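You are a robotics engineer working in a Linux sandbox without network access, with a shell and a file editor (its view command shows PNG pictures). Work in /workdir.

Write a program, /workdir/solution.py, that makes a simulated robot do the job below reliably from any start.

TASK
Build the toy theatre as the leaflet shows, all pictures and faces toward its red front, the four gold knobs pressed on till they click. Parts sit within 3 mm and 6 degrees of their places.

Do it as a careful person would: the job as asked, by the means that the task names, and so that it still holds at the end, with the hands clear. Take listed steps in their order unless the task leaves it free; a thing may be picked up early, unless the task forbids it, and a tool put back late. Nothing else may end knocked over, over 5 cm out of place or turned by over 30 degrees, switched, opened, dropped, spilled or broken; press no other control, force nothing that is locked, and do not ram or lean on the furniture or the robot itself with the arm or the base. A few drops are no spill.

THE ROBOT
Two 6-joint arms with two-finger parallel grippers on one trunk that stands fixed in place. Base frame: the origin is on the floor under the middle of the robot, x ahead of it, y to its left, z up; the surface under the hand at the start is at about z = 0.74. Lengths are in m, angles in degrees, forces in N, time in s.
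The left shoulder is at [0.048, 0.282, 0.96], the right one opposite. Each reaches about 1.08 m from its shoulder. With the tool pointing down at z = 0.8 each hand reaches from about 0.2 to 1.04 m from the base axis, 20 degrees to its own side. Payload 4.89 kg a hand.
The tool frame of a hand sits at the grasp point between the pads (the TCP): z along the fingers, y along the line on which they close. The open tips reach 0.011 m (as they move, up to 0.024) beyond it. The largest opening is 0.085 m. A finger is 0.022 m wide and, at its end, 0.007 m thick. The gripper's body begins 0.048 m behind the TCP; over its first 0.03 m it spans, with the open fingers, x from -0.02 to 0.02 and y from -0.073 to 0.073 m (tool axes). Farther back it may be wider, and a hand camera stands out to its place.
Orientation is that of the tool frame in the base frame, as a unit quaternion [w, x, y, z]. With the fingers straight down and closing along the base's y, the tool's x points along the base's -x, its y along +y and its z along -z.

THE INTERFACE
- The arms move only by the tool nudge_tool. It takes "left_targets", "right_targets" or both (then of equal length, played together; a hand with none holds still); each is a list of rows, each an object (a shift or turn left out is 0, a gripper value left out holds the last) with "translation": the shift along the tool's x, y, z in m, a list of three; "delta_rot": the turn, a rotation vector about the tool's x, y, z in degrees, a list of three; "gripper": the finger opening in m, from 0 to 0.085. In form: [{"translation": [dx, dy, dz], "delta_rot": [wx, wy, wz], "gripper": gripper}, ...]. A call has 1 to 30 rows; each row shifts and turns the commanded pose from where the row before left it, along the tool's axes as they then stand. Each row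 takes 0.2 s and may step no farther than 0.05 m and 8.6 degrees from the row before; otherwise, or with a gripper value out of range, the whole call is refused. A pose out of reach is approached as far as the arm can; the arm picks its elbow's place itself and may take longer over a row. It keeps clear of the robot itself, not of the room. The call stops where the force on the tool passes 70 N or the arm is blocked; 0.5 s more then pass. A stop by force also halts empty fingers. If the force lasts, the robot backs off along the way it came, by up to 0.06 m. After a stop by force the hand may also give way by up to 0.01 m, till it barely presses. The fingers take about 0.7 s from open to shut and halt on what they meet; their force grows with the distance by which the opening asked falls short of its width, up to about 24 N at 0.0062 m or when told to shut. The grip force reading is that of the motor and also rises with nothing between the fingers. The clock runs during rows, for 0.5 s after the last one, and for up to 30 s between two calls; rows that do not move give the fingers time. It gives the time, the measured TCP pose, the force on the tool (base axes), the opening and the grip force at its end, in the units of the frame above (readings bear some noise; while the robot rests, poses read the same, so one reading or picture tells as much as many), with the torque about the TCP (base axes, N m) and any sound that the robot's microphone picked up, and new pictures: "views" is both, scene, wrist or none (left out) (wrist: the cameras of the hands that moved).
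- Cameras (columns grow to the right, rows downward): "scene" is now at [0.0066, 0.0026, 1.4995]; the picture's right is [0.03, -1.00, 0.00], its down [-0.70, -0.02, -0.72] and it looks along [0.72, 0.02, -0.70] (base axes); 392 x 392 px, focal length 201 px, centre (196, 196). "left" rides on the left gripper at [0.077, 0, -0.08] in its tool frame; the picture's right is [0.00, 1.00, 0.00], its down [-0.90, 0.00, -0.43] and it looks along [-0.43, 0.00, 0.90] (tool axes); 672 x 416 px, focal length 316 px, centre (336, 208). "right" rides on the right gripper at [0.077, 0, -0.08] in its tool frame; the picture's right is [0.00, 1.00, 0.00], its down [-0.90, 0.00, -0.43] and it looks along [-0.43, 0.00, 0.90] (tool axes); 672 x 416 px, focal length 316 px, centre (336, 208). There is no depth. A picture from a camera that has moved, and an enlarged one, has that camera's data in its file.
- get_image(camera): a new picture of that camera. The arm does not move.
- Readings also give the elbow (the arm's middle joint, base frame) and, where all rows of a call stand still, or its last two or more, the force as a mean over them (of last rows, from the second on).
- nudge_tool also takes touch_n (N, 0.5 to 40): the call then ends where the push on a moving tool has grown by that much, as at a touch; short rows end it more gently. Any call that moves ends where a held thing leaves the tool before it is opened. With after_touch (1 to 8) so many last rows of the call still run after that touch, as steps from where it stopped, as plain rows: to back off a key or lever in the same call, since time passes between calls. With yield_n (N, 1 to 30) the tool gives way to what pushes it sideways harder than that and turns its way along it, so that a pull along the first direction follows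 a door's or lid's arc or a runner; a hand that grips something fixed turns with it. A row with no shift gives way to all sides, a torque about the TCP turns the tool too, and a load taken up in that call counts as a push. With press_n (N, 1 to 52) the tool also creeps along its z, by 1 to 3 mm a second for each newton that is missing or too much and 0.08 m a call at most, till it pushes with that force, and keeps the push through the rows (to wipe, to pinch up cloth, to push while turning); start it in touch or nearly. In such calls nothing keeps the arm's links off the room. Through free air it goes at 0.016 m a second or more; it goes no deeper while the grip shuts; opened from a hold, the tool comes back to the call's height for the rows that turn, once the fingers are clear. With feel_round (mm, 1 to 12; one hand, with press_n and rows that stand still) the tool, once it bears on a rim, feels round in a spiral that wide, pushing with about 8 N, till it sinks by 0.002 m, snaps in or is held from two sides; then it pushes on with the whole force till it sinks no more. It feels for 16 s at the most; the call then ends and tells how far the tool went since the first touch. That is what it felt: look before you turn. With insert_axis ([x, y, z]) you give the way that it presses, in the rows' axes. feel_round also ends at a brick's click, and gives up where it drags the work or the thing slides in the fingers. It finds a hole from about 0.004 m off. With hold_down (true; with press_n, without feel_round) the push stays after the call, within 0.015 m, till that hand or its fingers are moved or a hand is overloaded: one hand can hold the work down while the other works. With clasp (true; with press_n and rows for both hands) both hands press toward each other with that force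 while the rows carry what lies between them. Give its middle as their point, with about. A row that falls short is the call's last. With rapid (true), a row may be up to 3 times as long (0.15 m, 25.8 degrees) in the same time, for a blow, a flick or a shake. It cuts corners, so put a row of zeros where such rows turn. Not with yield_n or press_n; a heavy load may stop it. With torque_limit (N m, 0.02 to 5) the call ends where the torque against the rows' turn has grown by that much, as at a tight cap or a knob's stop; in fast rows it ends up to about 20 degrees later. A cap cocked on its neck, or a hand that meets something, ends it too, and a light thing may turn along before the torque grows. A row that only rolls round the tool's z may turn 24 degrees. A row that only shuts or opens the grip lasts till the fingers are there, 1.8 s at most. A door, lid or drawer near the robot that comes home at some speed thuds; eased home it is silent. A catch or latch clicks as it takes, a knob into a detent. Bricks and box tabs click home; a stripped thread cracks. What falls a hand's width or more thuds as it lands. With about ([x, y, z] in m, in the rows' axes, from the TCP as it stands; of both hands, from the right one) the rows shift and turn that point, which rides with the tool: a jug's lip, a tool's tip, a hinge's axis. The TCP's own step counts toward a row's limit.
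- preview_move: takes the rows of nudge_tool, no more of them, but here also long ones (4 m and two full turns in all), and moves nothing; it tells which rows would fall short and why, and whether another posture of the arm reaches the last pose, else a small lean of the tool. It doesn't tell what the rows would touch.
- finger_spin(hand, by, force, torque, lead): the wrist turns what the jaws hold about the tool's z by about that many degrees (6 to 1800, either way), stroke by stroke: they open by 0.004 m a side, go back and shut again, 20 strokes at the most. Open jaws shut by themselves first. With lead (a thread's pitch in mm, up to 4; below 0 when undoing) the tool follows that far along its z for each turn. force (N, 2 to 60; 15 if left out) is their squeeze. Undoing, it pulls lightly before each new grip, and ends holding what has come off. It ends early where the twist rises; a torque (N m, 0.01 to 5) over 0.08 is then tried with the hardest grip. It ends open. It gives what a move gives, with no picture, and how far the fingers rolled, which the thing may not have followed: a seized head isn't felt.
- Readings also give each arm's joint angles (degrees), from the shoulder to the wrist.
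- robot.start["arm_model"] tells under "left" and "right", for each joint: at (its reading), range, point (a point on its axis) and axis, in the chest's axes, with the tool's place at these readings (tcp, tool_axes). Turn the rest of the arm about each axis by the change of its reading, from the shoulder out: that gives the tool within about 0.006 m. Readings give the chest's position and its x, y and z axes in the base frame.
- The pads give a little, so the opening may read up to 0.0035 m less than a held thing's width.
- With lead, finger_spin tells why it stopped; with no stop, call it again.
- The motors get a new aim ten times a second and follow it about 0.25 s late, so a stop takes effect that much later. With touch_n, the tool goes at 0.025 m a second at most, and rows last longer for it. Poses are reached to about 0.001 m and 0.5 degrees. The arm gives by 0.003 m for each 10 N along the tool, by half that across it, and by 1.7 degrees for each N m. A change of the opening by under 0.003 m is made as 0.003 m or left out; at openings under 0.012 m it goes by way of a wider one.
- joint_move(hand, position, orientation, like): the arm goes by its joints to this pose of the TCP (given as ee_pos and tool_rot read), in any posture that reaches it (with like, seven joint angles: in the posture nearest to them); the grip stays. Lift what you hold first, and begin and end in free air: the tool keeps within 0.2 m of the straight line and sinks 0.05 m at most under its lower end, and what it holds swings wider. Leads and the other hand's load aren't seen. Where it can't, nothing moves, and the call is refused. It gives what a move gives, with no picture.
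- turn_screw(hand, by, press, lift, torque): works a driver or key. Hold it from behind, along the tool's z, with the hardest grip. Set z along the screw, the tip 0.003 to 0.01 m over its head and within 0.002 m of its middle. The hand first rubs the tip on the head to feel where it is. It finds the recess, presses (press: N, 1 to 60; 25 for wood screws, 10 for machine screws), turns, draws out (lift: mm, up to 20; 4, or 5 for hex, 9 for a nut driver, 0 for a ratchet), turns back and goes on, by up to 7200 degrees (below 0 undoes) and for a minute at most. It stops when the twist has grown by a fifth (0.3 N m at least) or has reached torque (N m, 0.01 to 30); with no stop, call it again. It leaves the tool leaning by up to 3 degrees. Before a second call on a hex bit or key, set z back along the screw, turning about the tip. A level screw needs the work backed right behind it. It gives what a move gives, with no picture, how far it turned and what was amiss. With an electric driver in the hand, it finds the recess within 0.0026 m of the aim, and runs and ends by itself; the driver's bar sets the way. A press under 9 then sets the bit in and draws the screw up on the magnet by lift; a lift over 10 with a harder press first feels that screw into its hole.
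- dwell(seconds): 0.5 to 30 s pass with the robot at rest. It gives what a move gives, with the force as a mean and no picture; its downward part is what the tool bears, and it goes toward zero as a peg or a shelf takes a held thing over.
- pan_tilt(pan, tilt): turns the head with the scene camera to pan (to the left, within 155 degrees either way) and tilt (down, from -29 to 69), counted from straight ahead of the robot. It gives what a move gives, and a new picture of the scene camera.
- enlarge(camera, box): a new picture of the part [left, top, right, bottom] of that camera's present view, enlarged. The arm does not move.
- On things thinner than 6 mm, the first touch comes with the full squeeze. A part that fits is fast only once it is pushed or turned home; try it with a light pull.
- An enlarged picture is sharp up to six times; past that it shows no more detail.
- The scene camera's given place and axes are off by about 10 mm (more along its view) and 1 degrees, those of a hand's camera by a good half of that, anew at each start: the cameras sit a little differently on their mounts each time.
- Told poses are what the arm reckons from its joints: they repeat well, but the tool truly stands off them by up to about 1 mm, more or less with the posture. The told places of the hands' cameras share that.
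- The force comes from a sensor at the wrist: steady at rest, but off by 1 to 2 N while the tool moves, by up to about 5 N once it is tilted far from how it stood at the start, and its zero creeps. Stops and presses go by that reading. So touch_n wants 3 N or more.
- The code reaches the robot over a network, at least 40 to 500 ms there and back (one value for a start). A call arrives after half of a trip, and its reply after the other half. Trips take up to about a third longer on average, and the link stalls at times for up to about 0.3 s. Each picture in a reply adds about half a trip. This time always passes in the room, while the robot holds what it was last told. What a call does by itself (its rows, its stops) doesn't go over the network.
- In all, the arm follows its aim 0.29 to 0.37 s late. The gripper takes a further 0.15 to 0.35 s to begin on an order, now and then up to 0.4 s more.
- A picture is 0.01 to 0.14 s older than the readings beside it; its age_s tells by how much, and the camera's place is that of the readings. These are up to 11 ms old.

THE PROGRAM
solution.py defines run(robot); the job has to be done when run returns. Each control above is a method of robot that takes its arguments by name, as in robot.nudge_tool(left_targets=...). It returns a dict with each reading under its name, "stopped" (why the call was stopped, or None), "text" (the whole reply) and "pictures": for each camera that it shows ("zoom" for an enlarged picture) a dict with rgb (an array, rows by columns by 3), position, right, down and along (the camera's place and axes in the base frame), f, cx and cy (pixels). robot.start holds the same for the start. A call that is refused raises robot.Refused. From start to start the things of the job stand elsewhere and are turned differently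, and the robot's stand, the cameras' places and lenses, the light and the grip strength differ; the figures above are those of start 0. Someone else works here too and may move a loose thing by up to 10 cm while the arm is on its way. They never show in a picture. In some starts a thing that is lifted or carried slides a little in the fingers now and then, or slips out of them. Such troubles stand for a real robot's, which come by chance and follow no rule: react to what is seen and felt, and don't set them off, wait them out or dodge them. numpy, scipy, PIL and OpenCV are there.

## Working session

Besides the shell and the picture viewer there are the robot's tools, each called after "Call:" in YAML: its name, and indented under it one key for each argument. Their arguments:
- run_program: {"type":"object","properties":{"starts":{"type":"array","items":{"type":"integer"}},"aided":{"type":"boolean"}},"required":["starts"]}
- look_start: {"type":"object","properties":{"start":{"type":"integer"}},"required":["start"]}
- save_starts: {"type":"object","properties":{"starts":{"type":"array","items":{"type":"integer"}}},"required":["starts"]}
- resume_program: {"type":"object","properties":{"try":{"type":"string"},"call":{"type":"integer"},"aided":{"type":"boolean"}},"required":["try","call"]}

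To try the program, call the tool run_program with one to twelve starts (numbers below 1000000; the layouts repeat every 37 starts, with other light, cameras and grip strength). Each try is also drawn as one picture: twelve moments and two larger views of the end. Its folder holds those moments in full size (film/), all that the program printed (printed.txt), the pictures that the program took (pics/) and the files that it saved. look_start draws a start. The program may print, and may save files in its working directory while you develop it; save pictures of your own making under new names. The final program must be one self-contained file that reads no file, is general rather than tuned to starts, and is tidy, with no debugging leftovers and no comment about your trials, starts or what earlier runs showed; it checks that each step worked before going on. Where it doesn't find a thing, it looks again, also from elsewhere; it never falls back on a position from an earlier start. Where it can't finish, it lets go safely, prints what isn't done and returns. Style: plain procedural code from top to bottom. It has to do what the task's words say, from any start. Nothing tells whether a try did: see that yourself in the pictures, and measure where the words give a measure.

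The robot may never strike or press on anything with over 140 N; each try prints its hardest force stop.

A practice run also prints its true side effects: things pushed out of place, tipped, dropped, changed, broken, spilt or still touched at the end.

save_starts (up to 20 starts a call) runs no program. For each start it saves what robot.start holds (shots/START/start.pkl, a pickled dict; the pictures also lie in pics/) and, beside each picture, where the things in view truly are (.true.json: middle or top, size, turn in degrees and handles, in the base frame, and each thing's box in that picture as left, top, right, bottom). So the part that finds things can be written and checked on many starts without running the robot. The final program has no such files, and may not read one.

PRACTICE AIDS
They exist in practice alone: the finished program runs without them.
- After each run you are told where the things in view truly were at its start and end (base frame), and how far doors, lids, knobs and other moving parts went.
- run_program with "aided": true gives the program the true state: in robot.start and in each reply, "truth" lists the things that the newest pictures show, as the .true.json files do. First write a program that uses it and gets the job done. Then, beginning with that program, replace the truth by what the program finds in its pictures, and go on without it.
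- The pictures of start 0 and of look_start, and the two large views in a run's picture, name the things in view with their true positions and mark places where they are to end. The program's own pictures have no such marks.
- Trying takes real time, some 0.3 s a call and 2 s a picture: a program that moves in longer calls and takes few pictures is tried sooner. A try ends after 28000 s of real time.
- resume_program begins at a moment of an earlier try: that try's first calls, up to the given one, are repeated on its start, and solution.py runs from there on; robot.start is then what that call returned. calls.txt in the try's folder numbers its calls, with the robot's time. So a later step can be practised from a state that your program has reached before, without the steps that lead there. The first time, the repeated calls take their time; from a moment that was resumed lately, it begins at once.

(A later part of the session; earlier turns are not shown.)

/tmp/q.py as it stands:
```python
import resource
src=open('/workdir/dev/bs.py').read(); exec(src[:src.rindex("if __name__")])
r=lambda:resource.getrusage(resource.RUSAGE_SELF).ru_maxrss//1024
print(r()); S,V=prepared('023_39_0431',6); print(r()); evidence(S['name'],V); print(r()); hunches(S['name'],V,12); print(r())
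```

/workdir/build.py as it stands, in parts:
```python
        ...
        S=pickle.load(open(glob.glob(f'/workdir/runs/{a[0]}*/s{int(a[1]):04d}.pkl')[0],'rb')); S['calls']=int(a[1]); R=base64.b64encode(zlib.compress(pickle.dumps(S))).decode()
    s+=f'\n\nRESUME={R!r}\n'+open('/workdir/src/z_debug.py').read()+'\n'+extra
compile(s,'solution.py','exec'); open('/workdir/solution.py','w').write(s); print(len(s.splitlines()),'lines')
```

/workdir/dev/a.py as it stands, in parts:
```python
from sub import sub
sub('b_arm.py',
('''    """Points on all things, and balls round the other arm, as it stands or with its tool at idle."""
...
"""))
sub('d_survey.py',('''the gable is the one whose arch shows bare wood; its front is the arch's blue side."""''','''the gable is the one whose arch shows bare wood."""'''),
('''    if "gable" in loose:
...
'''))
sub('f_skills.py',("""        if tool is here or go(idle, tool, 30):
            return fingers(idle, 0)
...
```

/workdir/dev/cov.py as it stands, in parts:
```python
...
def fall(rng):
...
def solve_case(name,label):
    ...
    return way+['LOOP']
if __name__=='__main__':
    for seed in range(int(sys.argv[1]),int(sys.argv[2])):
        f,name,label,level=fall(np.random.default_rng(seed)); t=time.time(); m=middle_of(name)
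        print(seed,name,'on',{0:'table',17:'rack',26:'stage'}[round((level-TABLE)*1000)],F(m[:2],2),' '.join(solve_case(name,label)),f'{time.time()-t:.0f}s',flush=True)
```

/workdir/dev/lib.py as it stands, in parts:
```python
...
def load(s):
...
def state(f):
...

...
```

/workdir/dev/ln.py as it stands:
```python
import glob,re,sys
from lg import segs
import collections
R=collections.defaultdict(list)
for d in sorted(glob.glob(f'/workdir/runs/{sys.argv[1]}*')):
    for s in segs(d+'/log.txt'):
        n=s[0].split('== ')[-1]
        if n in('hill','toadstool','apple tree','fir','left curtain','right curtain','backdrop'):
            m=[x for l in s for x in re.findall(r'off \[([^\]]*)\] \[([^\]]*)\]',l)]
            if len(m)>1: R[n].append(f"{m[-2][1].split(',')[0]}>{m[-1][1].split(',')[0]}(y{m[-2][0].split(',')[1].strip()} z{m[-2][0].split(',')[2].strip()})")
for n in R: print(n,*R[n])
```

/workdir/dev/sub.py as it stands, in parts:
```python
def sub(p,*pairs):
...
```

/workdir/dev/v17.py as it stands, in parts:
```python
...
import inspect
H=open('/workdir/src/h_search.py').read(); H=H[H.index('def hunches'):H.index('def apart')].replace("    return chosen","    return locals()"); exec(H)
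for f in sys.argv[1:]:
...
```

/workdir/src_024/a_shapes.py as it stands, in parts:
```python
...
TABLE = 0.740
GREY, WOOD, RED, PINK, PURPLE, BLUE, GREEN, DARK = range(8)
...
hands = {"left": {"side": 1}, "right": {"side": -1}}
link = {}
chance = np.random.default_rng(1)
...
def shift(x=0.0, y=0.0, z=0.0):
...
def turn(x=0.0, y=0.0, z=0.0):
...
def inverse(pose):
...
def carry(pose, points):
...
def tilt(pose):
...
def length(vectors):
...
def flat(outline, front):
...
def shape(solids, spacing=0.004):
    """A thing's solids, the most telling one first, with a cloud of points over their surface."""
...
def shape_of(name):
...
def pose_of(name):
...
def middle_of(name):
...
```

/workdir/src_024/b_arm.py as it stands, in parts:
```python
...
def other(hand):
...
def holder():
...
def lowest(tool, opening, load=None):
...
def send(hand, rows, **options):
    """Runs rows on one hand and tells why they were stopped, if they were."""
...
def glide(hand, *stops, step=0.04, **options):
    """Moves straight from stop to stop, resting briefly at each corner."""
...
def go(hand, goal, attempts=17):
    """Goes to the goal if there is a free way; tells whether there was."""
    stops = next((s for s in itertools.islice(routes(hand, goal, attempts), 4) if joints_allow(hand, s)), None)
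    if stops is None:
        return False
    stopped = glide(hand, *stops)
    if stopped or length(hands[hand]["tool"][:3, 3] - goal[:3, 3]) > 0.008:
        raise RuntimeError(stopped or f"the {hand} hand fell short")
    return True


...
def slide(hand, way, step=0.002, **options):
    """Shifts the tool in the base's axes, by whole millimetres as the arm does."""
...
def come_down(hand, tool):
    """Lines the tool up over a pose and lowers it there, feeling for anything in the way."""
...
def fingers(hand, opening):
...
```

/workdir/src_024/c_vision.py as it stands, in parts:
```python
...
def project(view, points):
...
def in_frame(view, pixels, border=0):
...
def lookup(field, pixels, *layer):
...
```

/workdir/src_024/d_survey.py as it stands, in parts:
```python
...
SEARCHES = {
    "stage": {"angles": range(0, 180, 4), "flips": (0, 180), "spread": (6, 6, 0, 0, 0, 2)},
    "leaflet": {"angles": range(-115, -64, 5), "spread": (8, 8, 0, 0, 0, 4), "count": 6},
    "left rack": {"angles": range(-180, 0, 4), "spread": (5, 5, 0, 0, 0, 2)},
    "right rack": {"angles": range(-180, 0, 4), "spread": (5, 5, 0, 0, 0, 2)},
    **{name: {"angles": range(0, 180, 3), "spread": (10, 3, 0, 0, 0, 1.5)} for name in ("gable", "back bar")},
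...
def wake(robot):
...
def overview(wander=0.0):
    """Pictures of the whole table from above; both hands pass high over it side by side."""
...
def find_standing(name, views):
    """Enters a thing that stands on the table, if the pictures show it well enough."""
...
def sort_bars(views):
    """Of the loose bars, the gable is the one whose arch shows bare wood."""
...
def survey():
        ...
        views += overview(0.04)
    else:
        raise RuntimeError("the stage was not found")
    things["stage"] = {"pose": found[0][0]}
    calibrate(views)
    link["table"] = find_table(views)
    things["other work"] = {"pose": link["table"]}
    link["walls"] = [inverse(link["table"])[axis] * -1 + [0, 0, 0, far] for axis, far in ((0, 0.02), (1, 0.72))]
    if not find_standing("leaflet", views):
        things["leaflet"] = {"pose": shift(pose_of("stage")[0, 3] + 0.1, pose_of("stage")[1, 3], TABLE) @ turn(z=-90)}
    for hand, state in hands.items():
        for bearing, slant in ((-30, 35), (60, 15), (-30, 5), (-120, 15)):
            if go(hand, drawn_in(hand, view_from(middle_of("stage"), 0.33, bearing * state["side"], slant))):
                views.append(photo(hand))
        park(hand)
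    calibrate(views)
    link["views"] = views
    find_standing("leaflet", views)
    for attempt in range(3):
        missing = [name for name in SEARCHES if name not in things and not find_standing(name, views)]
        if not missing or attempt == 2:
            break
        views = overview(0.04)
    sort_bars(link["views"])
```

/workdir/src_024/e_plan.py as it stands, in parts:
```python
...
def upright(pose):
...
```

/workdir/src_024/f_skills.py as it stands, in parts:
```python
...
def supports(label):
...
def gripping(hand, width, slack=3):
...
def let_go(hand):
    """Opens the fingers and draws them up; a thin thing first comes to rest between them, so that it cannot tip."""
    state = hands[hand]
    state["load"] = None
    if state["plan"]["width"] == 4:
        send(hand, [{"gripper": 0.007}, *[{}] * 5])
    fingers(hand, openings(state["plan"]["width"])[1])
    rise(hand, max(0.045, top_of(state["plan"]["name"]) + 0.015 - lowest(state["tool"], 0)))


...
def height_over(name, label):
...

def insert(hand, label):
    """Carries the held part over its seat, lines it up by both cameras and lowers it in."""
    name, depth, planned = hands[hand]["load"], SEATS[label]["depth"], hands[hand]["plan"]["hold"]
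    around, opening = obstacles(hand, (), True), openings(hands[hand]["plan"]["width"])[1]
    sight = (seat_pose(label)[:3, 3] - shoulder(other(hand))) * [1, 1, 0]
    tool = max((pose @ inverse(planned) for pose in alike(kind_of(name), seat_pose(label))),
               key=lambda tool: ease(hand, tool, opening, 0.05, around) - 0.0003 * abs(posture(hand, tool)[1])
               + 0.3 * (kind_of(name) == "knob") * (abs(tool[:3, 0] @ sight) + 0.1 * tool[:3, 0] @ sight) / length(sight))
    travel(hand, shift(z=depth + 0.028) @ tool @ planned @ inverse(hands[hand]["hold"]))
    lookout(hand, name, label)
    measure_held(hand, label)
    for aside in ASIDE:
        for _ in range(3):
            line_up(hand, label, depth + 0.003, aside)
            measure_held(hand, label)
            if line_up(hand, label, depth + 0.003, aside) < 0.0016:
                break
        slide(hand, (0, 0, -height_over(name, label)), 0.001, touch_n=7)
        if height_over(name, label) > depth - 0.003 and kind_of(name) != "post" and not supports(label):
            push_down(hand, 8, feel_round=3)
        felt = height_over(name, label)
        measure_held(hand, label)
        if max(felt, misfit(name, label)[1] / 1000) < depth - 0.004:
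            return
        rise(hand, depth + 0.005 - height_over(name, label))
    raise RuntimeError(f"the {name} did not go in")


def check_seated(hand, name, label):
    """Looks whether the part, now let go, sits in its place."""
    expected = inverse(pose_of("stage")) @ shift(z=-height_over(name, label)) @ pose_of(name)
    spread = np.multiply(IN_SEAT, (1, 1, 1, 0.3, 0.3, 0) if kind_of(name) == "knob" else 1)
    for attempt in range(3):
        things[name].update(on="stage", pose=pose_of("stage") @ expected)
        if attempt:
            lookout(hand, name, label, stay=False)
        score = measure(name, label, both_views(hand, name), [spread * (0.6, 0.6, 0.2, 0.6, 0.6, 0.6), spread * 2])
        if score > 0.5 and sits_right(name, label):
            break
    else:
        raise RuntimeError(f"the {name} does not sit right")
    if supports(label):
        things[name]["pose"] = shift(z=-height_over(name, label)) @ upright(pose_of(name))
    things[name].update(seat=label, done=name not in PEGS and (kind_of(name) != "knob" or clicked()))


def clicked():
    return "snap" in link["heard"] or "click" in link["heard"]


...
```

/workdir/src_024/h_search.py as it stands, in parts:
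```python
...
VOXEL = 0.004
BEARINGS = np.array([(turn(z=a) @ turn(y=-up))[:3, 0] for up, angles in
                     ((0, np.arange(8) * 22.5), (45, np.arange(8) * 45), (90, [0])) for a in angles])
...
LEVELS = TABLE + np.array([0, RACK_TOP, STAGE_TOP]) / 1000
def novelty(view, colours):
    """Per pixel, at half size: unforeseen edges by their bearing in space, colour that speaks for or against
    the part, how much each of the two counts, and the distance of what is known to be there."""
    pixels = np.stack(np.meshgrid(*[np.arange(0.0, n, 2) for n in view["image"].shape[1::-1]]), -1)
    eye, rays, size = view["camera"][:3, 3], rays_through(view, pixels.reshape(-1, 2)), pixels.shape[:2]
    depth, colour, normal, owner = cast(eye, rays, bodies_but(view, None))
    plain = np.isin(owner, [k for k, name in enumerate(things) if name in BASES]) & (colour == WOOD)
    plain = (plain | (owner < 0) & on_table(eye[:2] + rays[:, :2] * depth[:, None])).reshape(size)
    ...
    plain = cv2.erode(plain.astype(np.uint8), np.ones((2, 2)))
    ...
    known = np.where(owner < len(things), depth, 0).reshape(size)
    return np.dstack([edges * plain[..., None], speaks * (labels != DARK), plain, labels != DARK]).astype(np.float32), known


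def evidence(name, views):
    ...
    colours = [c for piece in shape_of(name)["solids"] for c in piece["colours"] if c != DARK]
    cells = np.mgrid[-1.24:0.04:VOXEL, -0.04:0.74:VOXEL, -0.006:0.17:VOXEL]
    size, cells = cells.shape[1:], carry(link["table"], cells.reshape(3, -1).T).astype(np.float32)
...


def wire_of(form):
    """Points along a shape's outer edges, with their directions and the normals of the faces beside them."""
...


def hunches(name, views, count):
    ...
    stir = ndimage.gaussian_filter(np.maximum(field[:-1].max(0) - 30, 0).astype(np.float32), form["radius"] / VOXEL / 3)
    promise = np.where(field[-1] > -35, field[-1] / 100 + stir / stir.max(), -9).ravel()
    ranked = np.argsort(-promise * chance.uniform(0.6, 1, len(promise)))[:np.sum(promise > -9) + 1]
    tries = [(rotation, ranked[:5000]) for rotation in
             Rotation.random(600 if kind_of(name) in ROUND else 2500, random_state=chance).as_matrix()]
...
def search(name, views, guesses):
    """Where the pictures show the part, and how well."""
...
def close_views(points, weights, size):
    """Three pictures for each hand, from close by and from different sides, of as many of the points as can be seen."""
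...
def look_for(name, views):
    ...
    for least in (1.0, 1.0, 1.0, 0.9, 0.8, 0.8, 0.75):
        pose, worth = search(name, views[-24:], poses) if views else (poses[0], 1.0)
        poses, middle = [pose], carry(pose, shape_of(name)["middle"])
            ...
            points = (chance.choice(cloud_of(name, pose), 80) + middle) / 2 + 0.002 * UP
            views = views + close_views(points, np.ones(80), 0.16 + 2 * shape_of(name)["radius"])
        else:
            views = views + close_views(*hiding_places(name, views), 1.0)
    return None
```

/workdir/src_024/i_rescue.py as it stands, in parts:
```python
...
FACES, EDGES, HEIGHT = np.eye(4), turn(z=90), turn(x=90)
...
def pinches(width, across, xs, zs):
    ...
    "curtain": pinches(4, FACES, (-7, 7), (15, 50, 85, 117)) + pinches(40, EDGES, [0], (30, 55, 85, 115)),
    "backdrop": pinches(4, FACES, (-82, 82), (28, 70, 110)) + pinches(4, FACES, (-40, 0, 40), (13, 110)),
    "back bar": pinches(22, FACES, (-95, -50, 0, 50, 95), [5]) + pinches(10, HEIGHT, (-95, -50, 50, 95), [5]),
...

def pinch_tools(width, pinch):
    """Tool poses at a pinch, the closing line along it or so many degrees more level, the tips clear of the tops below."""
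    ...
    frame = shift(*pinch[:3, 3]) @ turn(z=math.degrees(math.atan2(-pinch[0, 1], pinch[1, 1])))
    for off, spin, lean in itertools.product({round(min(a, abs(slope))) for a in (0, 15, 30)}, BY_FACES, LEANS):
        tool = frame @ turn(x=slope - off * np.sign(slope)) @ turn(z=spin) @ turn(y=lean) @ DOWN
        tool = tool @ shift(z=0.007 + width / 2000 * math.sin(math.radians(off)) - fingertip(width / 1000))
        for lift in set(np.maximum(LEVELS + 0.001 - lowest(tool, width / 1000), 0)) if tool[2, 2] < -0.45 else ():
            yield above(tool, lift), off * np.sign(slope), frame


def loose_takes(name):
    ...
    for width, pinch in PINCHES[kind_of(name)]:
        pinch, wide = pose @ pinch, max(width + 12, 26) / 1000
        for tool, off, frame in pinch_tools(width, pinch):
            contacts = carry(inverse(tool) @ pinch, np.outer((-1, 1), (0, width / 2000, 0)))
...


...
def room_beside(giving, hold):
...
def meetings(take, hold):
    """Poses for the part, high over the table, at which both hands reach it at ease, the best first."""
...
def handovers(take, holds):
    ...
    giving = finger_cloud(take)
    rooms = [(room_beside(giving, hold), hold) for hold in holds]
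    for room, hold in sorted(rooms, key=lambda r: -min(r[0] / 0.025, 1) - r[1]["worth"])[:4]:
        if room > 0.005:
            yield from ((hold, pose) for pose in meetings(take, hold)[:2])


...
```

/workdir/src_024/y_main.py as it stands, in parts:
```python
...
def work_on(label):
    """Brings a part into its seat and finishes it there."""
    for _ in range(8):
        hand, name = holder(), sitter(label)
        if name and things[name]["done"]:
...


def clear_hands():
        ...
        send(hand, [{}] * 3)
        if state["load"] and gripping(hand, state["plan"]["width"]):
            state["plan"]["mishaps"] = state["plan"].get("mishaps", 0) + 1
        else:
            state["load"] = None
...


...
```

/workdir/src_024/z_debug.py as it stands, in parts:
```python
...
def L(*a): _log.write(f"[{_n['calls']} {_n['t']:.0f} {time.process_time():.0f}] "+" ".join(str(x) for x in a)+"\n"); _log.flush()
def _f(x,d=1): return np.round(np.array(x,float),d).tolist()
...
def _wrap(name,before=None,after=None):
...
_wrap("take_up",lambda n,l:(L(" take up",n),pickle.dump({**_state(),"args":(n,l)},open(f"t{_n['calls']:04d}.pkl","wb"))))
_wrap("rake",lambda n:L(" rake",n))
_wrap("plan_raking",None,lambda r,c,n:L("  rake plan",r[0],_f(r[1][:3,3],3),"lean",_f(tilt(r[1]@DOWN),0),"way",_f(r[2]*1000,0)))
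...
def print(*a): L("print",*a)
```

```bash
cd /workdir/runs; sed -n '/^\[1462/,/^\[1547/p' 024_start46/log.txt | grep -v "carry low" | cut -c1-150 | head -14; echo; sed -n '/^\[551 1046/,/DROPPED backdrop/p' 024_start50/log.txt | grep -v -E "carry low|meas" | cut -c1-170 | head -40; cd ../dev; python3 ln.py 024 | cut -c1-250
```

```text
[1462 2788 648] == front left knob
[1462 2788 654]  plan knob 1 right lean 0 worth 0.73 w 18
[1466 2800 654]   look 0.98 [1.3, -0.8, 0.0] [0.0, 0.0, 0.0]
[1472 2814 654] !! take_hold the fingers missed the knob 1
[1472 2814 654] print Mishap: the fingers missed the knob 1
[1476 2821 654] -- look again
[1502 2846 663]   search knob 1 6v 0.63 [0.339, 0.216, 0.751] up [-0.3, -0.64, -0.71]
[1525 2899 675]   search knob 1 12v 1.35 [0.337, 0.218, 0.75] up [0.0, -0.01, 1.0]
[1547 2947 690]   search knob 1 18v 1.61 [0.338, 0.217, 0.75] up [0.03, -0.03, 1.0]

[551 1046 230]    stop: row 7 (right): the held thing left the tool; [] [0.7955, -0.1786, 0.9457] [1.5, -1.2, 1.2]
[551 1046 230] !! send the right hand lost what it held
[551 1046 230] print Mishap: the right hand lost what it held
[555 1053 230] -- look again
[581 1078 248]   search curtain 1 6v 0.89 [0.792, -0.228, 0.768] up [0.3, 0.95, -0.0]
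[604 1143 278]   search curtain 1 12v 1.21 [0.792, -0.228, 0.768] up [0.29, 0.96, 0.02]
[604 1143 278]   enter curtain 1 {'fallen': True} [0.792, -0.228, 0.766] up [0.29, 0.96, 0.03] low 17.0 ('curtain flat', [0.1, -0.1, -0.7])
[604 1143 278]    missing []
[604 1143 278] == left curtain
[604 1143 278]  take up curtain 1
[604 1143 285]  plan curtain 1 right lean 12 worth 0.40 w 40 loose shallow
[609 1183 285]   look 0.87 [-0.3, -0.0, 2.8] [-0.0, -0.1, -0.0]
[614 1195 286]    stop: row 8 (right): the force on the tool changed [] [0.8253, -0.2174, 0.7801] [1.5, -0.8, 2.4]
[616 1198 286]   grip 39.2 [0.7, -0.6, 1.4]
[618 1201 286]  hand over from right
[627 1221 287]   in hand 0.79 [0.4, 1.9, -3.1] [0.2, 0.2, 0.6] ('curtain flat', [-0.1, -1.0, 0.1])
[631 1226 287]   in hand 0.77 [0.2, -0.3, -0.3] [0.1, -0.0, 0.0] ('curtain flat', [-0.3, -1.1, -0.4])
[661 1274 291] == right curtain
[661 1274 291]  plan curtain 2 right lean 13 worth 0.94 w 4
[665 1283 291]   look 0.93 [-1.0, -2.8, 0.6] [-11.7, -0.2, -0.0]
[669 1294 291]   grip 4.0 [1.8, 0.4, 1.4]
[694 1330 295] == backdrop
[694 1330 295]  plan backdrop left lean 5 worth 0.97 w 4
[698 1335 295]   look 0.64 [0.2, -4.8, 0.4] [-3.8, -0.1, 0.2]
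[702 1346 295]   grip 4.0 [1.0, -0.3, 1.0]
[709 1356 295]  DROPPED backdrop [0.879, 0.273, 0.874] 1 16
toadstool 0.2>-0.2(y-0.1 z-0.0) 0.0>-0.6(y0.1 z-0.1) 0.1>-0.5(y0.2 z0.5) 0.1>0.3(y0.6 z0.0) 0.4>0.1(y-0.2 z-0.1) -0.2>0.2(y-0.1 z-0.1)
apple tree -0.2>-3.0(y-0.2 z1.2) 0.4>1.7(y-0.5 z1.3) -0.5>-0.1(y-0.5 z1.2) -0.2>-0.1(y-0.1 z1.6) -0.1>-2.1(y-0.3 z0.8)
fir 0.0>-0.9(y-0.2 z0.7) 0.1>-0.1(y-0.2 z0.7) 0.2>-0.0(y0.1 z0.9) 0.0>-0.4(y-0.3 z0.7) -0.2>-0.8(y-0.4 z0.4)
left curtain 0.0>-0.1(y0.1 z0.4) 0.0>-2.1(y0.2 z0.6) -0.1>0.1(y0.3 z0.4) -0.1>-0.2(y0.1 z0.2) -0.1>-1.2(y0.1 z0.4)
right curtain -0.2>-0.6(y-0.1 z0.7) 0.0>-2.4(y-0.0 z0.9) 0.1>0.1(y-0.5 z0.5) 0.1>-0.1(y-0.5 z0.4) 0.3>0.0(y-0.1 z1.0)
backdrop 0.1>-3.2(y-0.1 z1.1) -0.4>-3.1(y-0.5 z1.4) -0.4>-0.5(y-0.9 z1.2)
hill 0.1>-0.4(y0.0 z0.7) 0.4>0.0(y-0.0 z0.9) 0.1>-0.5(y0.1 z2.6) 0.5>-0.2(y0.2 z0.7) 0.1>0.2(y-0.2 z0.8)
```

```bash
cd /workdir/dev; python3 - <<'E'
exec(open('/workdir/dev/sub.py').read())
s=open('/workdir/src/h_search.py').read()
a=s.index('    cells = np.mgrid[-1.24'); b=s.index('def wire_of')
s=s[:a]+'''    frame, pictures = link["table"] @ shift(-1.24, -0.04, -0.006), [(view, *novelty(view, colours)) for view in views]
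    field = np.zeros((len(BEARINGS) + 1, 320, 195, 44), np.int8)
    for first in range(0, field.shape[1], 8):
        slab = field[:, first:first + 8]
        cells = carry(frame, (np.indices(slab.shape[1:]).reshape(3, -1).T + (first, 0, 0)) * VOXEL)
        sums = np.zeros((len(cells), len(BEARINGS) + 3), np.float32)
        for view, layers, known in pictures:
            pixels = project(view, cells)
            shown = np.flatnonzero(in_frame(view, pixels))
            shown = shown[length(cells[shown] - view["camera"][:3, 3]) < lookup(known, pixels[shown] / 2)]
            sums[shown] += lookup(layers, pixels[shown] / 2)
        edges, speaks, plain, looks = np.split(sums.T, [-3, -2, -1])
        shares = np.concatenate([edges / (plain + 1), np.where(looks > 0, speaks / (looks + 1), -1)])
        slab[:] = 100 * shares.reshape(slab.shape)
    return field, frame


'''+s[b:]
open('/workdir/src/h_search.py','w').write(s)
sub('h_search.py',
('''    return np.dstack([edges * plain[..., None], speaks * (labels != DARK), plain, labels != DARK]).astype(np.float32), known''',
'''    layers = np.dstack([edges * plain[..., None], speaks * (labels != DARK), plain, labels != DARK])
    return layers.astype(np.float16), known'''),
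('''    promise = np.where(field[-1] > -35, field[-1] / 100 + stir / stir.max(), -9).ravel()
    ranked = np.argsort(-promise * chance.uniform(0.6, 1, len(promise)))[:np.sum(promise > -9) + 1]
''','''    ranked = np.append(np.flatnonzero(field[-1] > -35), 0)
    promise = field[-1].flat[ranked] / 100 + stir.flat[ranked] / (stir.max() + 1e-6)
    ranked = ranked[np.argsort(-promise * chance.uniform(0.6, 1, len(promise)))]
'''),
('''search(name, views[-24:], poses) if views''','''search(name, views, poses) if views'''),
('''            views = views + close_views(points, np.ones(80)''','''            views = views[-18:] + close_views(points, np.ones(80)'''),
('''            views = views + close_views(*hiding_places''','''            views = views[-18:] + close_views(*hiding_places'''))
sub('d_survey.py',
('''    link["views"] = views
    find_standing("leaflet", views)
    for attempt in range(3):
        missing = [name for name in SEARCHES if name not in things and not find_standing(name, views)]
        if not missing or attempt == 2:
            break
        views = overview(0.04)
    sort_bars(link["views"])''','''    find_standing("leaflet", views)
    for attempt in range(3):
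        if any(name not in things for name in SEARCHES):
            newest = overview(0.04) if attempt else views
            for name in [name for name in SEARCHES if name not in things]:
                find_standing(name, newest)
    sort_bars(views)'''))
sub('i_rescue.py',
('''    rooms = [(room_beside(giving, hold), hold) for hold in holds]
    for room, hold in sorted(rooms, key=lambda r: -min(r[0] / 0.025, 1) - r[1]["worth"])[:4]:
        if room > 0.005:
            yield from ((hold, pose) for pose in meetings(take, hold)[:2])
''','''    rooms = [(room, hold) for hold in holds if (room := room_beside(giving, hold)) > 0.005]
    for _, hold in sorted(rooms, key=lambda r: -min(r[0] / 0.025, 1) - r[1]["worth"])[:4]:
        yield from ((hold, pose) for pose in meetings(take, hold)[:2])
'''))
sub('b_arm.py',
('''    stopped = glide(hand, *stops)
    if stopped or length''','''    stopped = glide(hand, *stops)
    if not stopped and 0.004 < length(hands[hand]["tool"][:3, 3] - goal[:3, 3]) < 0.025:
        stopped = glide(hand, goal, step=0.01)
    if stopped or length'''))
sub('y_main.py',
('''        if state["load"] and gripping(hand, state["plan"]["width"]):
            state["plan"]["mishaps"] = state["plan"].get("mishaps", 0) + 1
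''','''        if state["load"] and state["opening"] > 0.0012:
            state["plan"]["mishaps"] = state["plan"].get("mishaps", 0) + 1
'''),
('''    for _ in range(8):
        hand, name = holder()''','''    for _ in range(12):
        hand, name = holder()'''))
E
python3 /tmp/q.py; python3 bs.py 6 39_0431 38_0128; grep -n -A12 "== backdrop" ../runs/024_start41/log.txt | cut -c1-150; cat ../runs/024_start41/calls.txt | sed -n '/^6[0-9][0-9] /p' | head -0
```

```text
96
117
366
411
023_39_0431 apple tree worth 0.98 err 1 hunch [0] 18s
023_38_0128 queen worth 1.34 err 2 hunch [0, 1, 2] 14s
132:[580 1062 227] == backdrop
133-[580 1062 227]  plan backdrop left lean 5 worth 0.97 w 4
134-[584 1070 227]   look 0.90 [1.1, 0.4, -0.0] [0.5, -0.1, 0.0]
135-[587 1080 227]   grip 4.0 [-1.5, -0.2, 0.0]
136-[591 1087 227]    carry low point [79.0, 79.0, 54.0]
137-[595 1088 228]   meas 0.90 off [-0.3, -0.4, 42.9] [0.0, -0.1, -0.2] chg [-0.5, -0.4, 0.6] [-0.2, 0.0, 0.0] stage [0.5, -0.5, 0.1]
138-[598 1091 229]   meas 0.93 off [-0.4, -0.1, 16.9] [0.2, 0.1, -0.2] chg [-0.7, -0.1, 0.4] [0.0, 0.2, 0.1] stage [-0.3, -0.0, 0.0]
139-[601 1096 230]   meas 0.95 off [-0.3, -0.1, 1.1] [0.1, 0.1, -0.2] chg [-0.5, 0.1, 1.0] [0.0, 0.1, 0.0] stage [0.2, 0.2, -0.1]
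140-[606 1103 231]   meas 0.92 off [-0.2, -0.1, 1.0] [-3.2, 0.1, 0.0] chg [0.0, 0.0, 1.0] [-3.4, 0.1, 0.2] stage [-0.0, 0.0, 0.0]
141-[606 1103 231] == back left post
142-[606 1103 240]  plan post 1 left lean 17 worth 0.50 w 14
143-[610 1119 240]   look 0.96 [-0.2, 0.9, 0.1] [-0.0, 0.1, 0.0]
144-[614 1130 240]   grip 14.1 [0.1, -0.2, -1.0]
```

```bash
cd /workdir; sed -n '599,604p' runs/024_start41/calls.txt; python3 - <<'E'
import pickle,zlib,base64
S=pickle.load(open('/workdir/runs/024_start41/m0601.pkl','rb')); S.pop('views'); S['calls']=601
R=base64.b64encode(zlib.compress(pickle.dumps(S))).decode()
open('/workdir/dev/x_rel.py','w').write(f'RESUME={R!r}\n'+'''
def _run(robot):
    wake(robot); hand=holder(); name=hands[hand]["load"]; hands[hand]["load"]=None; send(hand,[{}])
    def lean():
        T=robot.get_image(camera=other(hand))["truth"]; t=next(t for t in T if "backdrop" in t["name"]); s=next(t for t in T if "stage" in t["name"])
        P=shift(*s["centre"])@turn(z=s["yaw"]); c=carry(inverse(P),np.array(t["centre"])); k=carry(inverse(P),hands[hand]["tool"][:3,3])
        return round(c[1]*1000-64,1),round(c[2]*1000,1),round(k[1]*1000-64,1)
    def g(o,n=0): send(hand,[{"gripper":o},*[{}]*n])
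    def A(): g(.014)
    def B(): g(.007,5); g(.014)
    def C(): slide(hand,(0,0,.002)); g(.014)
    def D(): g(.014); g(.0065,5); g(.014)
    def F(): g(.014); g(0); g(.014)
    def G(): g(.007,5); L("      at 7:",lean(),_f(hands[hand]["opening"]*1000)); g(.010,5); L("      at 10:",lean(),_f(hands[hand]["opening"]*1000)); g(.014)
    for k in range(5):
        for f in (B,A,C,D,F,G):
            a=lean(); F0=_f(hands[hand]["force"]); f(); L(f.__name__,"before",a,F0,"after",lean())
            g(0); slide(hand,(0,0,.005)); slide(hand,(0,0,-.008),0.001,touch_n=7)
        slide(hand,(0.001*(1,-1,-1,1,0)[k],0,0))
''')
E
python3 build.py --extra dev/x_rel.py
```

```text
599 1096.1 s nudge_tool
600 1096.2 s get_image
601 1096.5 s enlarge
602 1099.3 s nudge_tool
603 1100.4 s nudge_tool
604 1102.8 s nudge_tool
2736 lines
```

Call:
resume_program:
  try: "024_start41"
  call: 599
  aided: true

```text
start 41: the program ran to its end; ended at 1385 s after 235 calls; force stops 0; side effects: th backdrop is still touched; picture: runs/025_start41/film.png
truly, at the start (base frame, m): theatre stage middle [0.772, 0.027, 0.758], turned -91.0 degrees; toadstool flat middle [0.646, 0.365, 0.774], turned -96.0 degrees; hill flat middle [0.711, 0.358, 0.773], turned -96.0 degrees; fir tree flat middle [0.783, 0.401, 0.801], turned -96.0 degrees; apple tree flat middle [0.773, 0.302, 0.8], turned -96.0 degrees; castle backdrop middle [0.852, 0.344, 0.808], turned -96.0 degrees; curtain flat middle [0.865, -0.231, 0.812], turned -92.0 degrees; curtain flat middle [0.861, -0.33, 0.812], turned -92.0 degrees; peg doll middle [0.613, -0.05, 0.767], turned -79.0 degrees; peg doll middle [0.529, -0.277, 0.772], turned 120.0 degrees; peg doll middle [0.727, -0.443, 0.766],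 turned 11.0 degrees; theatre post middle [0.783, -0.203, 0.827], turned -92.0 degrees; theatre post middle [0.781, -0.253, 0.827], turned -92.0 degrees; theatre post middle [0.779, -0.303, 0.827], turned -92.0 degrees; theatre post middle [0.777, -0.352, 0.827], turned -92.0 degrees; star gable middle [0.541, 0.016, 0.766], turned 81.0 degrees
truly, at the end (base frame, m): theatre stage middle [0.772, 0.027, 0.758], turned -91.0 degrees; toadstool flat middle [0.747, -0.03, 0.78], turned -91.0 degrees; hill flat middle [0.807, 0.027, 0.779], turned -91.0 degrees; fir tree flat middle [0.78, 0.093, 0.807], turned -91.0 degrees; apple tree flat middle [0.781, -0.038, 0.806], turned -91.0 degrees; castle backdrop middle [0.836, 0.027, 0.814], turned -91.0 degrees; curtain flat middle [0.709, -0.054, 0.818], turned -91.0 degrees; curtain flat middle [0.712, 0.111, 0.818], turned -91.0 degrees; peg doll middle [0.738, 0.068, 0.793], turned -127.0 degrees; peg doll middle [0.77, 0.032, 0.798], turned 119.0 degrees; peg doll middle [0.721, 0.01, 0.792], turned 70.0 degrees; theatre post middle [0.784, -0.203, 0.827], turned -92.0 degrees; theatre post middle [0.782, -0.253, 0.827], turned -92.0 degrees; theatre post middle [0.772, -0.307, 0.828], turned -93.0 degrees; theatre post middle [0.778, -0.353, 0.827], turned -92.0 degrees; star gable middle [0.541, 0.016, 0.766], turned 81.0 degrees
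```

```bash
cd /workdir; grep -v "stop:" runs/025_start41/log.txt | sed 's/np.float64//g' | cut -c1-150
```

```text
[606 1100 2] B before ((-0.0), (56.0), (0.0)) [-0.2, -1.3, 2.0] after ((3.0), (56.0), (-0.2))
[612 1108 2] A before ((-0.0), (56.0), (0.4)) [-0.8, 0.0, 4.9] after ((-2.0), (56.0), (0.4))
[619 1115 2] C before ((-0.0), (56.0), (0.3)) [-0.4, -0.2, 0.8] after ((-2.0), (56.0), (0.4))
[627 1126 2] D before ((1.0), (56.0), (0.6)) [-0.8, 0.1, 5.4] after ((-0.0), (56.0), (0.6))
[635 1136 2] F before ((-0.0), (56.0), (0.4)) [0.1, -0.4, 0.3] after ((-2.0), (56.0), (0.3))
[641 1144 2]       at 7: ((1.0), (56.0), (0.7)) 6.1
[643 1146 2]       at 10: ((-1.0), (56.0), (0.7)) 9.9
[645 1148 2] G before ((-0.0), (56.0), (0.7)) [-0.9, 0.4, 5.7] after ((-1.0), (56.0), (0.7))
[653 1158 2] B before ((1.0), (56.0), (0.6)) [-0.1, -0.2, 0.1] after ((2.0), (56.0), (1.0))
[659 1166 2] A before ((1.0), (56.0), (0.9)) [-1.5, 0.0, 6.1] after ((-2.0), (56.0), (0.7))
[666 1174 2] C before ((1.0), (56.0), (0.5)) [-0.4, -0.6, 0.6] after ((3.0), (56.0), (1.1))
[674 1186 2] D before ((1.0), (56.0), (0.9)) [-1.0, -0.1, 5.5] after ((1.0), (56.0), (0.8))
[682 1195 2] F before ((1.0), (56.0), (0.7)) [0.1, -0.2, 0.2] after ((-2.0), (56.0), (0.7))
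[688 1203 2]       at 7: ((1.0), (56.0), (0.8)) 6.1
[690 1205 2]       at 10: ((2.0), (56.0), (0.8)) 9.9
[692 1207 2] G before ((1.0), (56.0), (0.9)) [-0.8, 0.0, 5.4] after ((2.0), (56.0), (0.8))
[700 1217 2] B before ((-0.0), (56.0), (-0.1)) [0.0, -0.5, 0.3] after ((-1.0), (56.0), (-0.2))
[706 1224 2] A before ((-0.0), (56.0), (0.0)) [-0.6, -0.2, 6.1] after ((3.0), (56.0), (-0.1))
[713 1232 2] C before ((-0.0), (56.0), (0.2)) [-0.3, -0.5, 0.1] after ((-2.0), (56.0), (0.1))
[721 1243 2] D before ((-0.0), (56.0), (0.0)) [-0.4, 0.3, 5.6] after ((-2.0), (56.0), (0.0))
[729 1252 2] F before ((1.0), (56.0), (0.3)) [-0.3, -0.5, 0.4] after ((3.0), (56.0), (0.2))
[735 1260 2]       at 7: ((-0.0), (56.0), (0.7)) 6.1
[737 1263 2]       at 10: ((2.0), (56.0), (0.7)) 9.9
[739 1264 2] G before ((1.0), (56.0), (0.7)) [-0.2, -0.2, 5.4] after ((2.0), (56.0), (0.7))
[747 1274 2] B before ((-0.0), (56.0), (-0.4)) [0.3, -0.4, 0.3] after ((-1.0), (56.0), (-1.3))
[753 1281 2] A before ((-0.0), (56.0), (-0.5)) [-0.8, 0.5, 5.6] after ((-0.0), (56.0), (-0.4))
[760 1289 2] C before ((-0.0), (56.0), (-0.4)) [-0.2, 0.1, 1.3] after ((-1.0), (56.0), (-0.6))
[768 1300 2] D before ((-0.0), (56.0), (-0.5)) [-0.4, -0.4, 5.0] after ((-2.0), (56.0), (-0.4))
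[776 1310 3] F before ((-0.0), (56.0), (-0.6)) [-0.2, -0.2, 0.9] after ((-1.0), (56.0), (-0.6))
[782 1318 3]       at 7: ((1.0), (56.0), (-0.4)) 6.1
[784 1320 3]       at 10: ((-2.0), (56.0), (-0.4)) 9.9
[786 1322 3] G before ((-0.0), (56.0), (-0.7)) [-0.3, 0.3, 5.1] after ((-3.0), (56.0), (-0.4))
[794 1331 3] B before ((-0.0), (56.0), (-0.1)) [-0.4, -0.4, 0.0] after ((1.0), (56.0), (-0.1))
[800 1339 3] A before ((1.0), (56.0), (0.3)) [-0.6, -0.6, 5.1] after ((-2.0), (56.0), (0.3))
[807 1347 3] C before ((1.0), (56.0), (0.2)) [-0.5, -0.3, 0.9] after ((-2.0), (56.0), (0.4))
[815 1358 3] D before ((1.0), (56.0), (0.4)) [-0.9, 0.1, 5.0] after ((2.0), (56.0), (0.4))
[823 1368 3] F before ((1.0), (56.0), (0.1)) [-0.3, -0.3, 0.8] after ((3.0), (56.0), (-0.0))
[829 1376 3]       at 7: ((-0.0), (56.0), (0.2)) 6.1
[831 1378 3]       at 10: ((-1.0), (56.0), (0.1)) 9.9
[833 1380 3] G before ((-0.0), (56.0), (0.2)) [-0.5, -0.5, 5.5] after ((-1.0), (56.0), (0.1))
[836 1385 3] end
```

```bash
cd /workdir/dev; grep -h "plan curtain" ../runs/022_*/log.txt ../runs/024_*/log.txt | grep -v loose | awk '{print $NF}' | sort | uniq -c; python3 - <<'E'
exec(open('/workdir/dev/sub.py').read())
sub('f_skills.py',
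('''def clicked():''','''def straighten(hand, name, label, tool):
    """A flat has play in its slot. One that tips too far is taken again from the same tool pose and let go anew."""
    for _ in range(8):
        lean = math.radians(tilt(pose_of(name)))
        if hands[hand]["plan"]["width"] != 4 or supports(label) or lean * (shape_of(name)["middle"][2] - 0.008) < 0.0023:
            return
        fingers(hand, 0.025)
        come_down(hand, tool)
        fingers(hand, 0)
        let_go(hand)
        check_seated(hand, name, label)


def clicked():'''),
('''    """Opens the fingers and draws them up; a thin thing first comes to rest between them, so that it cannot tip."""''',
'''    """Opens the fingers and draws them up; a thin thing first comes to rest between them."""'''),
('''    expected = inverse(pose_of("stage")) @ shift(z=-height_over(name, label)) @ pose_of(name)
''','''    expected = inverse(pose_of("stage")) @ shift(z=-height_over(name, label)) @ upright(pose_of(name))
'''))
sub('y_main.py',
('''            insert(hand, label)
            let_go(hand)
            check_seated(hand, name, label)
''','''            insert(hand, label)
            tool = hands[hand]["tool"]
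            let_go(hand)
            check_seated(hand, name, label)
            straighten(hand, name, label, tool)
'''))
sub('i_rescue.py',
('''pinches(4, FACES, (-82, 82), (28, 70, 110)) + pinches(4, FACES, (-40, 0, 40), (13, 110)),''',
 '''pinches(4, FACES, (-89, -82, 82, 89), (28, 70, 110)) + pinches(4, FACES, (-40, 0, 40), (6, 13, 110, 118)),'''),
('''def pinch_tools(width, pinch):''','''def pinch_tools(width, wide, pinch):'''),
('''        for lift in set(np.maximum(LEVELS + 0.001 - lowest(tool, width / 1000), 0)) if tool[2, 2] < -0.45 else ():
''','''        low = min(lowest(tool, width / 1000), lowest(tool, wide))
        for lift in set(np.maximum(LEVELS + 0.001 - low, 0)) if tool[2, 2] < -0.45 else ():
'''),
('''        pinch, wide = pose @ pinch, max(width + 12, 26) / 1000
        for tool, off, frame in pinch_tools(width, pinch):''','''        pinch = pose @ pinch
        wide = max(width + 12, 20 if abs(pinch[2, 1]) > 0.9 else 26) / 1000
        for tool, off, frame in pinch_tools(width, wide, pinch):'''),
('''for a in (0, 15, 30)}''','''for a in (0, 15, 30, 40)}'''))
sub('z_debug.py',('''_wrap("rake",''','''_wrap("let_go",lambda h:L("  let go"))
_wrap("rake",'''))
E
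timeout 560 python3 - <<'E'
src=open('/workdir/dev/cov.py').read(); exec(src[:src.rindex("if __name__")])
for seed in (21,34,66,77):
    f,name,label,level=fall(np.random.default_rng(seed)); t=time.time(); m=middle_of(name)
    print(seed,name,'on',{0:'table',17:'rack',26:'stage'}[round((level-TABLE)*1000)],F(m[:2],2),' '.join(solve_case(name,label)),f'{time.time()-t:.0f}s',flush=True)
E
```

```text
      1 0.81
      1 0.84
      1 0.93
      2 0.94
      2 0.96
      8 0.97
      1 0.98
     11 4
21 backdrop on rack  0.85  0.26 rake10 pass -1.1 20s
34 backdrop on rack  0.92  0.28 rake3 rake3 rake3 rake3 LOOP 98s
66 backdrop on rack  0.95  0.32 rake10 rake6 rake3 rake3 LOOP 77s
77 backdrop on rack  0.87  0.30 rake3 rake3 rake3 rake3 LOOP 133s
```

```bash
cd /workdir; ls; ls src dev; wc src/*; cat build.py; free -m
```

```text
build.py
dev
pics
runs
shots
solution.py
src
src_022
src_023
src_024
src_024pre
start0
dev:
a.py
b.py
base.py
bs.py
cal0.pkl
cal0.py
cal13.pkl
cases
common7.py
cov.py
dh.py
ds.py
dv.py
e1.py
e10.py
e2.py
e3.py
e4.py
e5.py
e6.py
e7.py
e8.py
e9.py
f1.py
f2.py
f3.py
f4.py
f5.py
gt.py
gt2.py
gt_00.pkl
gt_01.pkl
gt_02.pkl
gt_03.pkl
gt_04.pkl
gt_05.pkl
gt_06.pkl
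gt_07.pkl
gt_08.pkl
gt_09.pkl
gt_10.pkl
gt_11.pkl
gt_13.pkl
gt_14.pkl
gt_15.pkl
gt_16.pkl
gt_17.pkl
gt_18.pkl
gt_19.pkl
gt_20.pkl
gt_21.pkl
h1.py
lay.py
layouts.pkl
lg.py
lib.py
ln.py
lr.py
mk.py
mont.py
o1.py
p1.py
p2.py
p3.py
pm.py
r1.py
r2.py
r3.py
rd.py
rect.py
rem.py
rs.py
s1.txt
s2.txt
seated.py
sh.py
sim.py
sub.py
sub.py.bak
t1.py
t10.py
t11.py
t12.py
t13.py
t2.py
t3.py
t4.py
t5.py
t6.py
t7.py
t8.py
t9.py
v1.py
v10.py
v11.py
v12.py
v13.py
v14.py
v15.py
v16.py
v17.py
v2.py
v3.py
v4.py
v5.py
v6.py
v7.py
v8.py
v9.py
vis0.py
w1.py
world13.pkl
x_drop.py
x_feel.py
x_rel.py

src:
a_shapes.py
b_arm.py
c_vision.py
d_survey.py
e_plan.py
f_skills.py
g_room.py
h_search.py
i_rescue.py
y_main.py
z_debug.py
   252   1401  10434 src/a_shapes.py
   350   2181  16269 src/b_arm.py
   424   2938  24435 src/c_vision.py
   130    776   6311 src/d_survey.py
   165   1139   8342 src/e_plan.py
   379   2386  19497 src/f_skills.py
   181   1190   9576 src/g_room.py
   262   1995  15890 src/h_search.py
   324   2260  17839 src/i_rescue.py
   135    567   4995 src/y_main.py
   115    490   8656 src/z_debug.py
  2717  17323 142244 total
"""build.py [final | RUN CALL] [--extra file]"""
import sys,glob,pickle,zlib,base64
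a=sys.argv[1:]; extra=''
if '--extra' in a: i=a.index('--extra'); extra=open(a[i+1]).read(); a=a[:i]
parts=[open(f).read().strip('\n') for f in sorted(glob.glob('/workdir/src/[a-y]_*.py'))]
s='\n\n\n'.join(parts)+'\n'
if a!=['final']:
    R=''
    if a:
        S=pickle.load(open(glob.glob(f'/workdir/runs/{a[0]}*/s{int(a[1]):04d}.pkl')[0],'rb')); S['calls']=int(a[1]); R=base64.b64encode(zlib.compress(pickle.dumps(S))).decode()
    s+=f'\n\nRESUME={R!r}\n'+open('/workdir/src/z_debug.py').read()+'\n'+extra
compile(s,'solution.py','exec'); open('/workdir/solution.py','w').write(s); print(len(s.splitlines()),'lines')
               total        used        free      shared  buff/cache   available
Mem:            3984         341        3671          13         191        3643
Swap:              0           0           0
```

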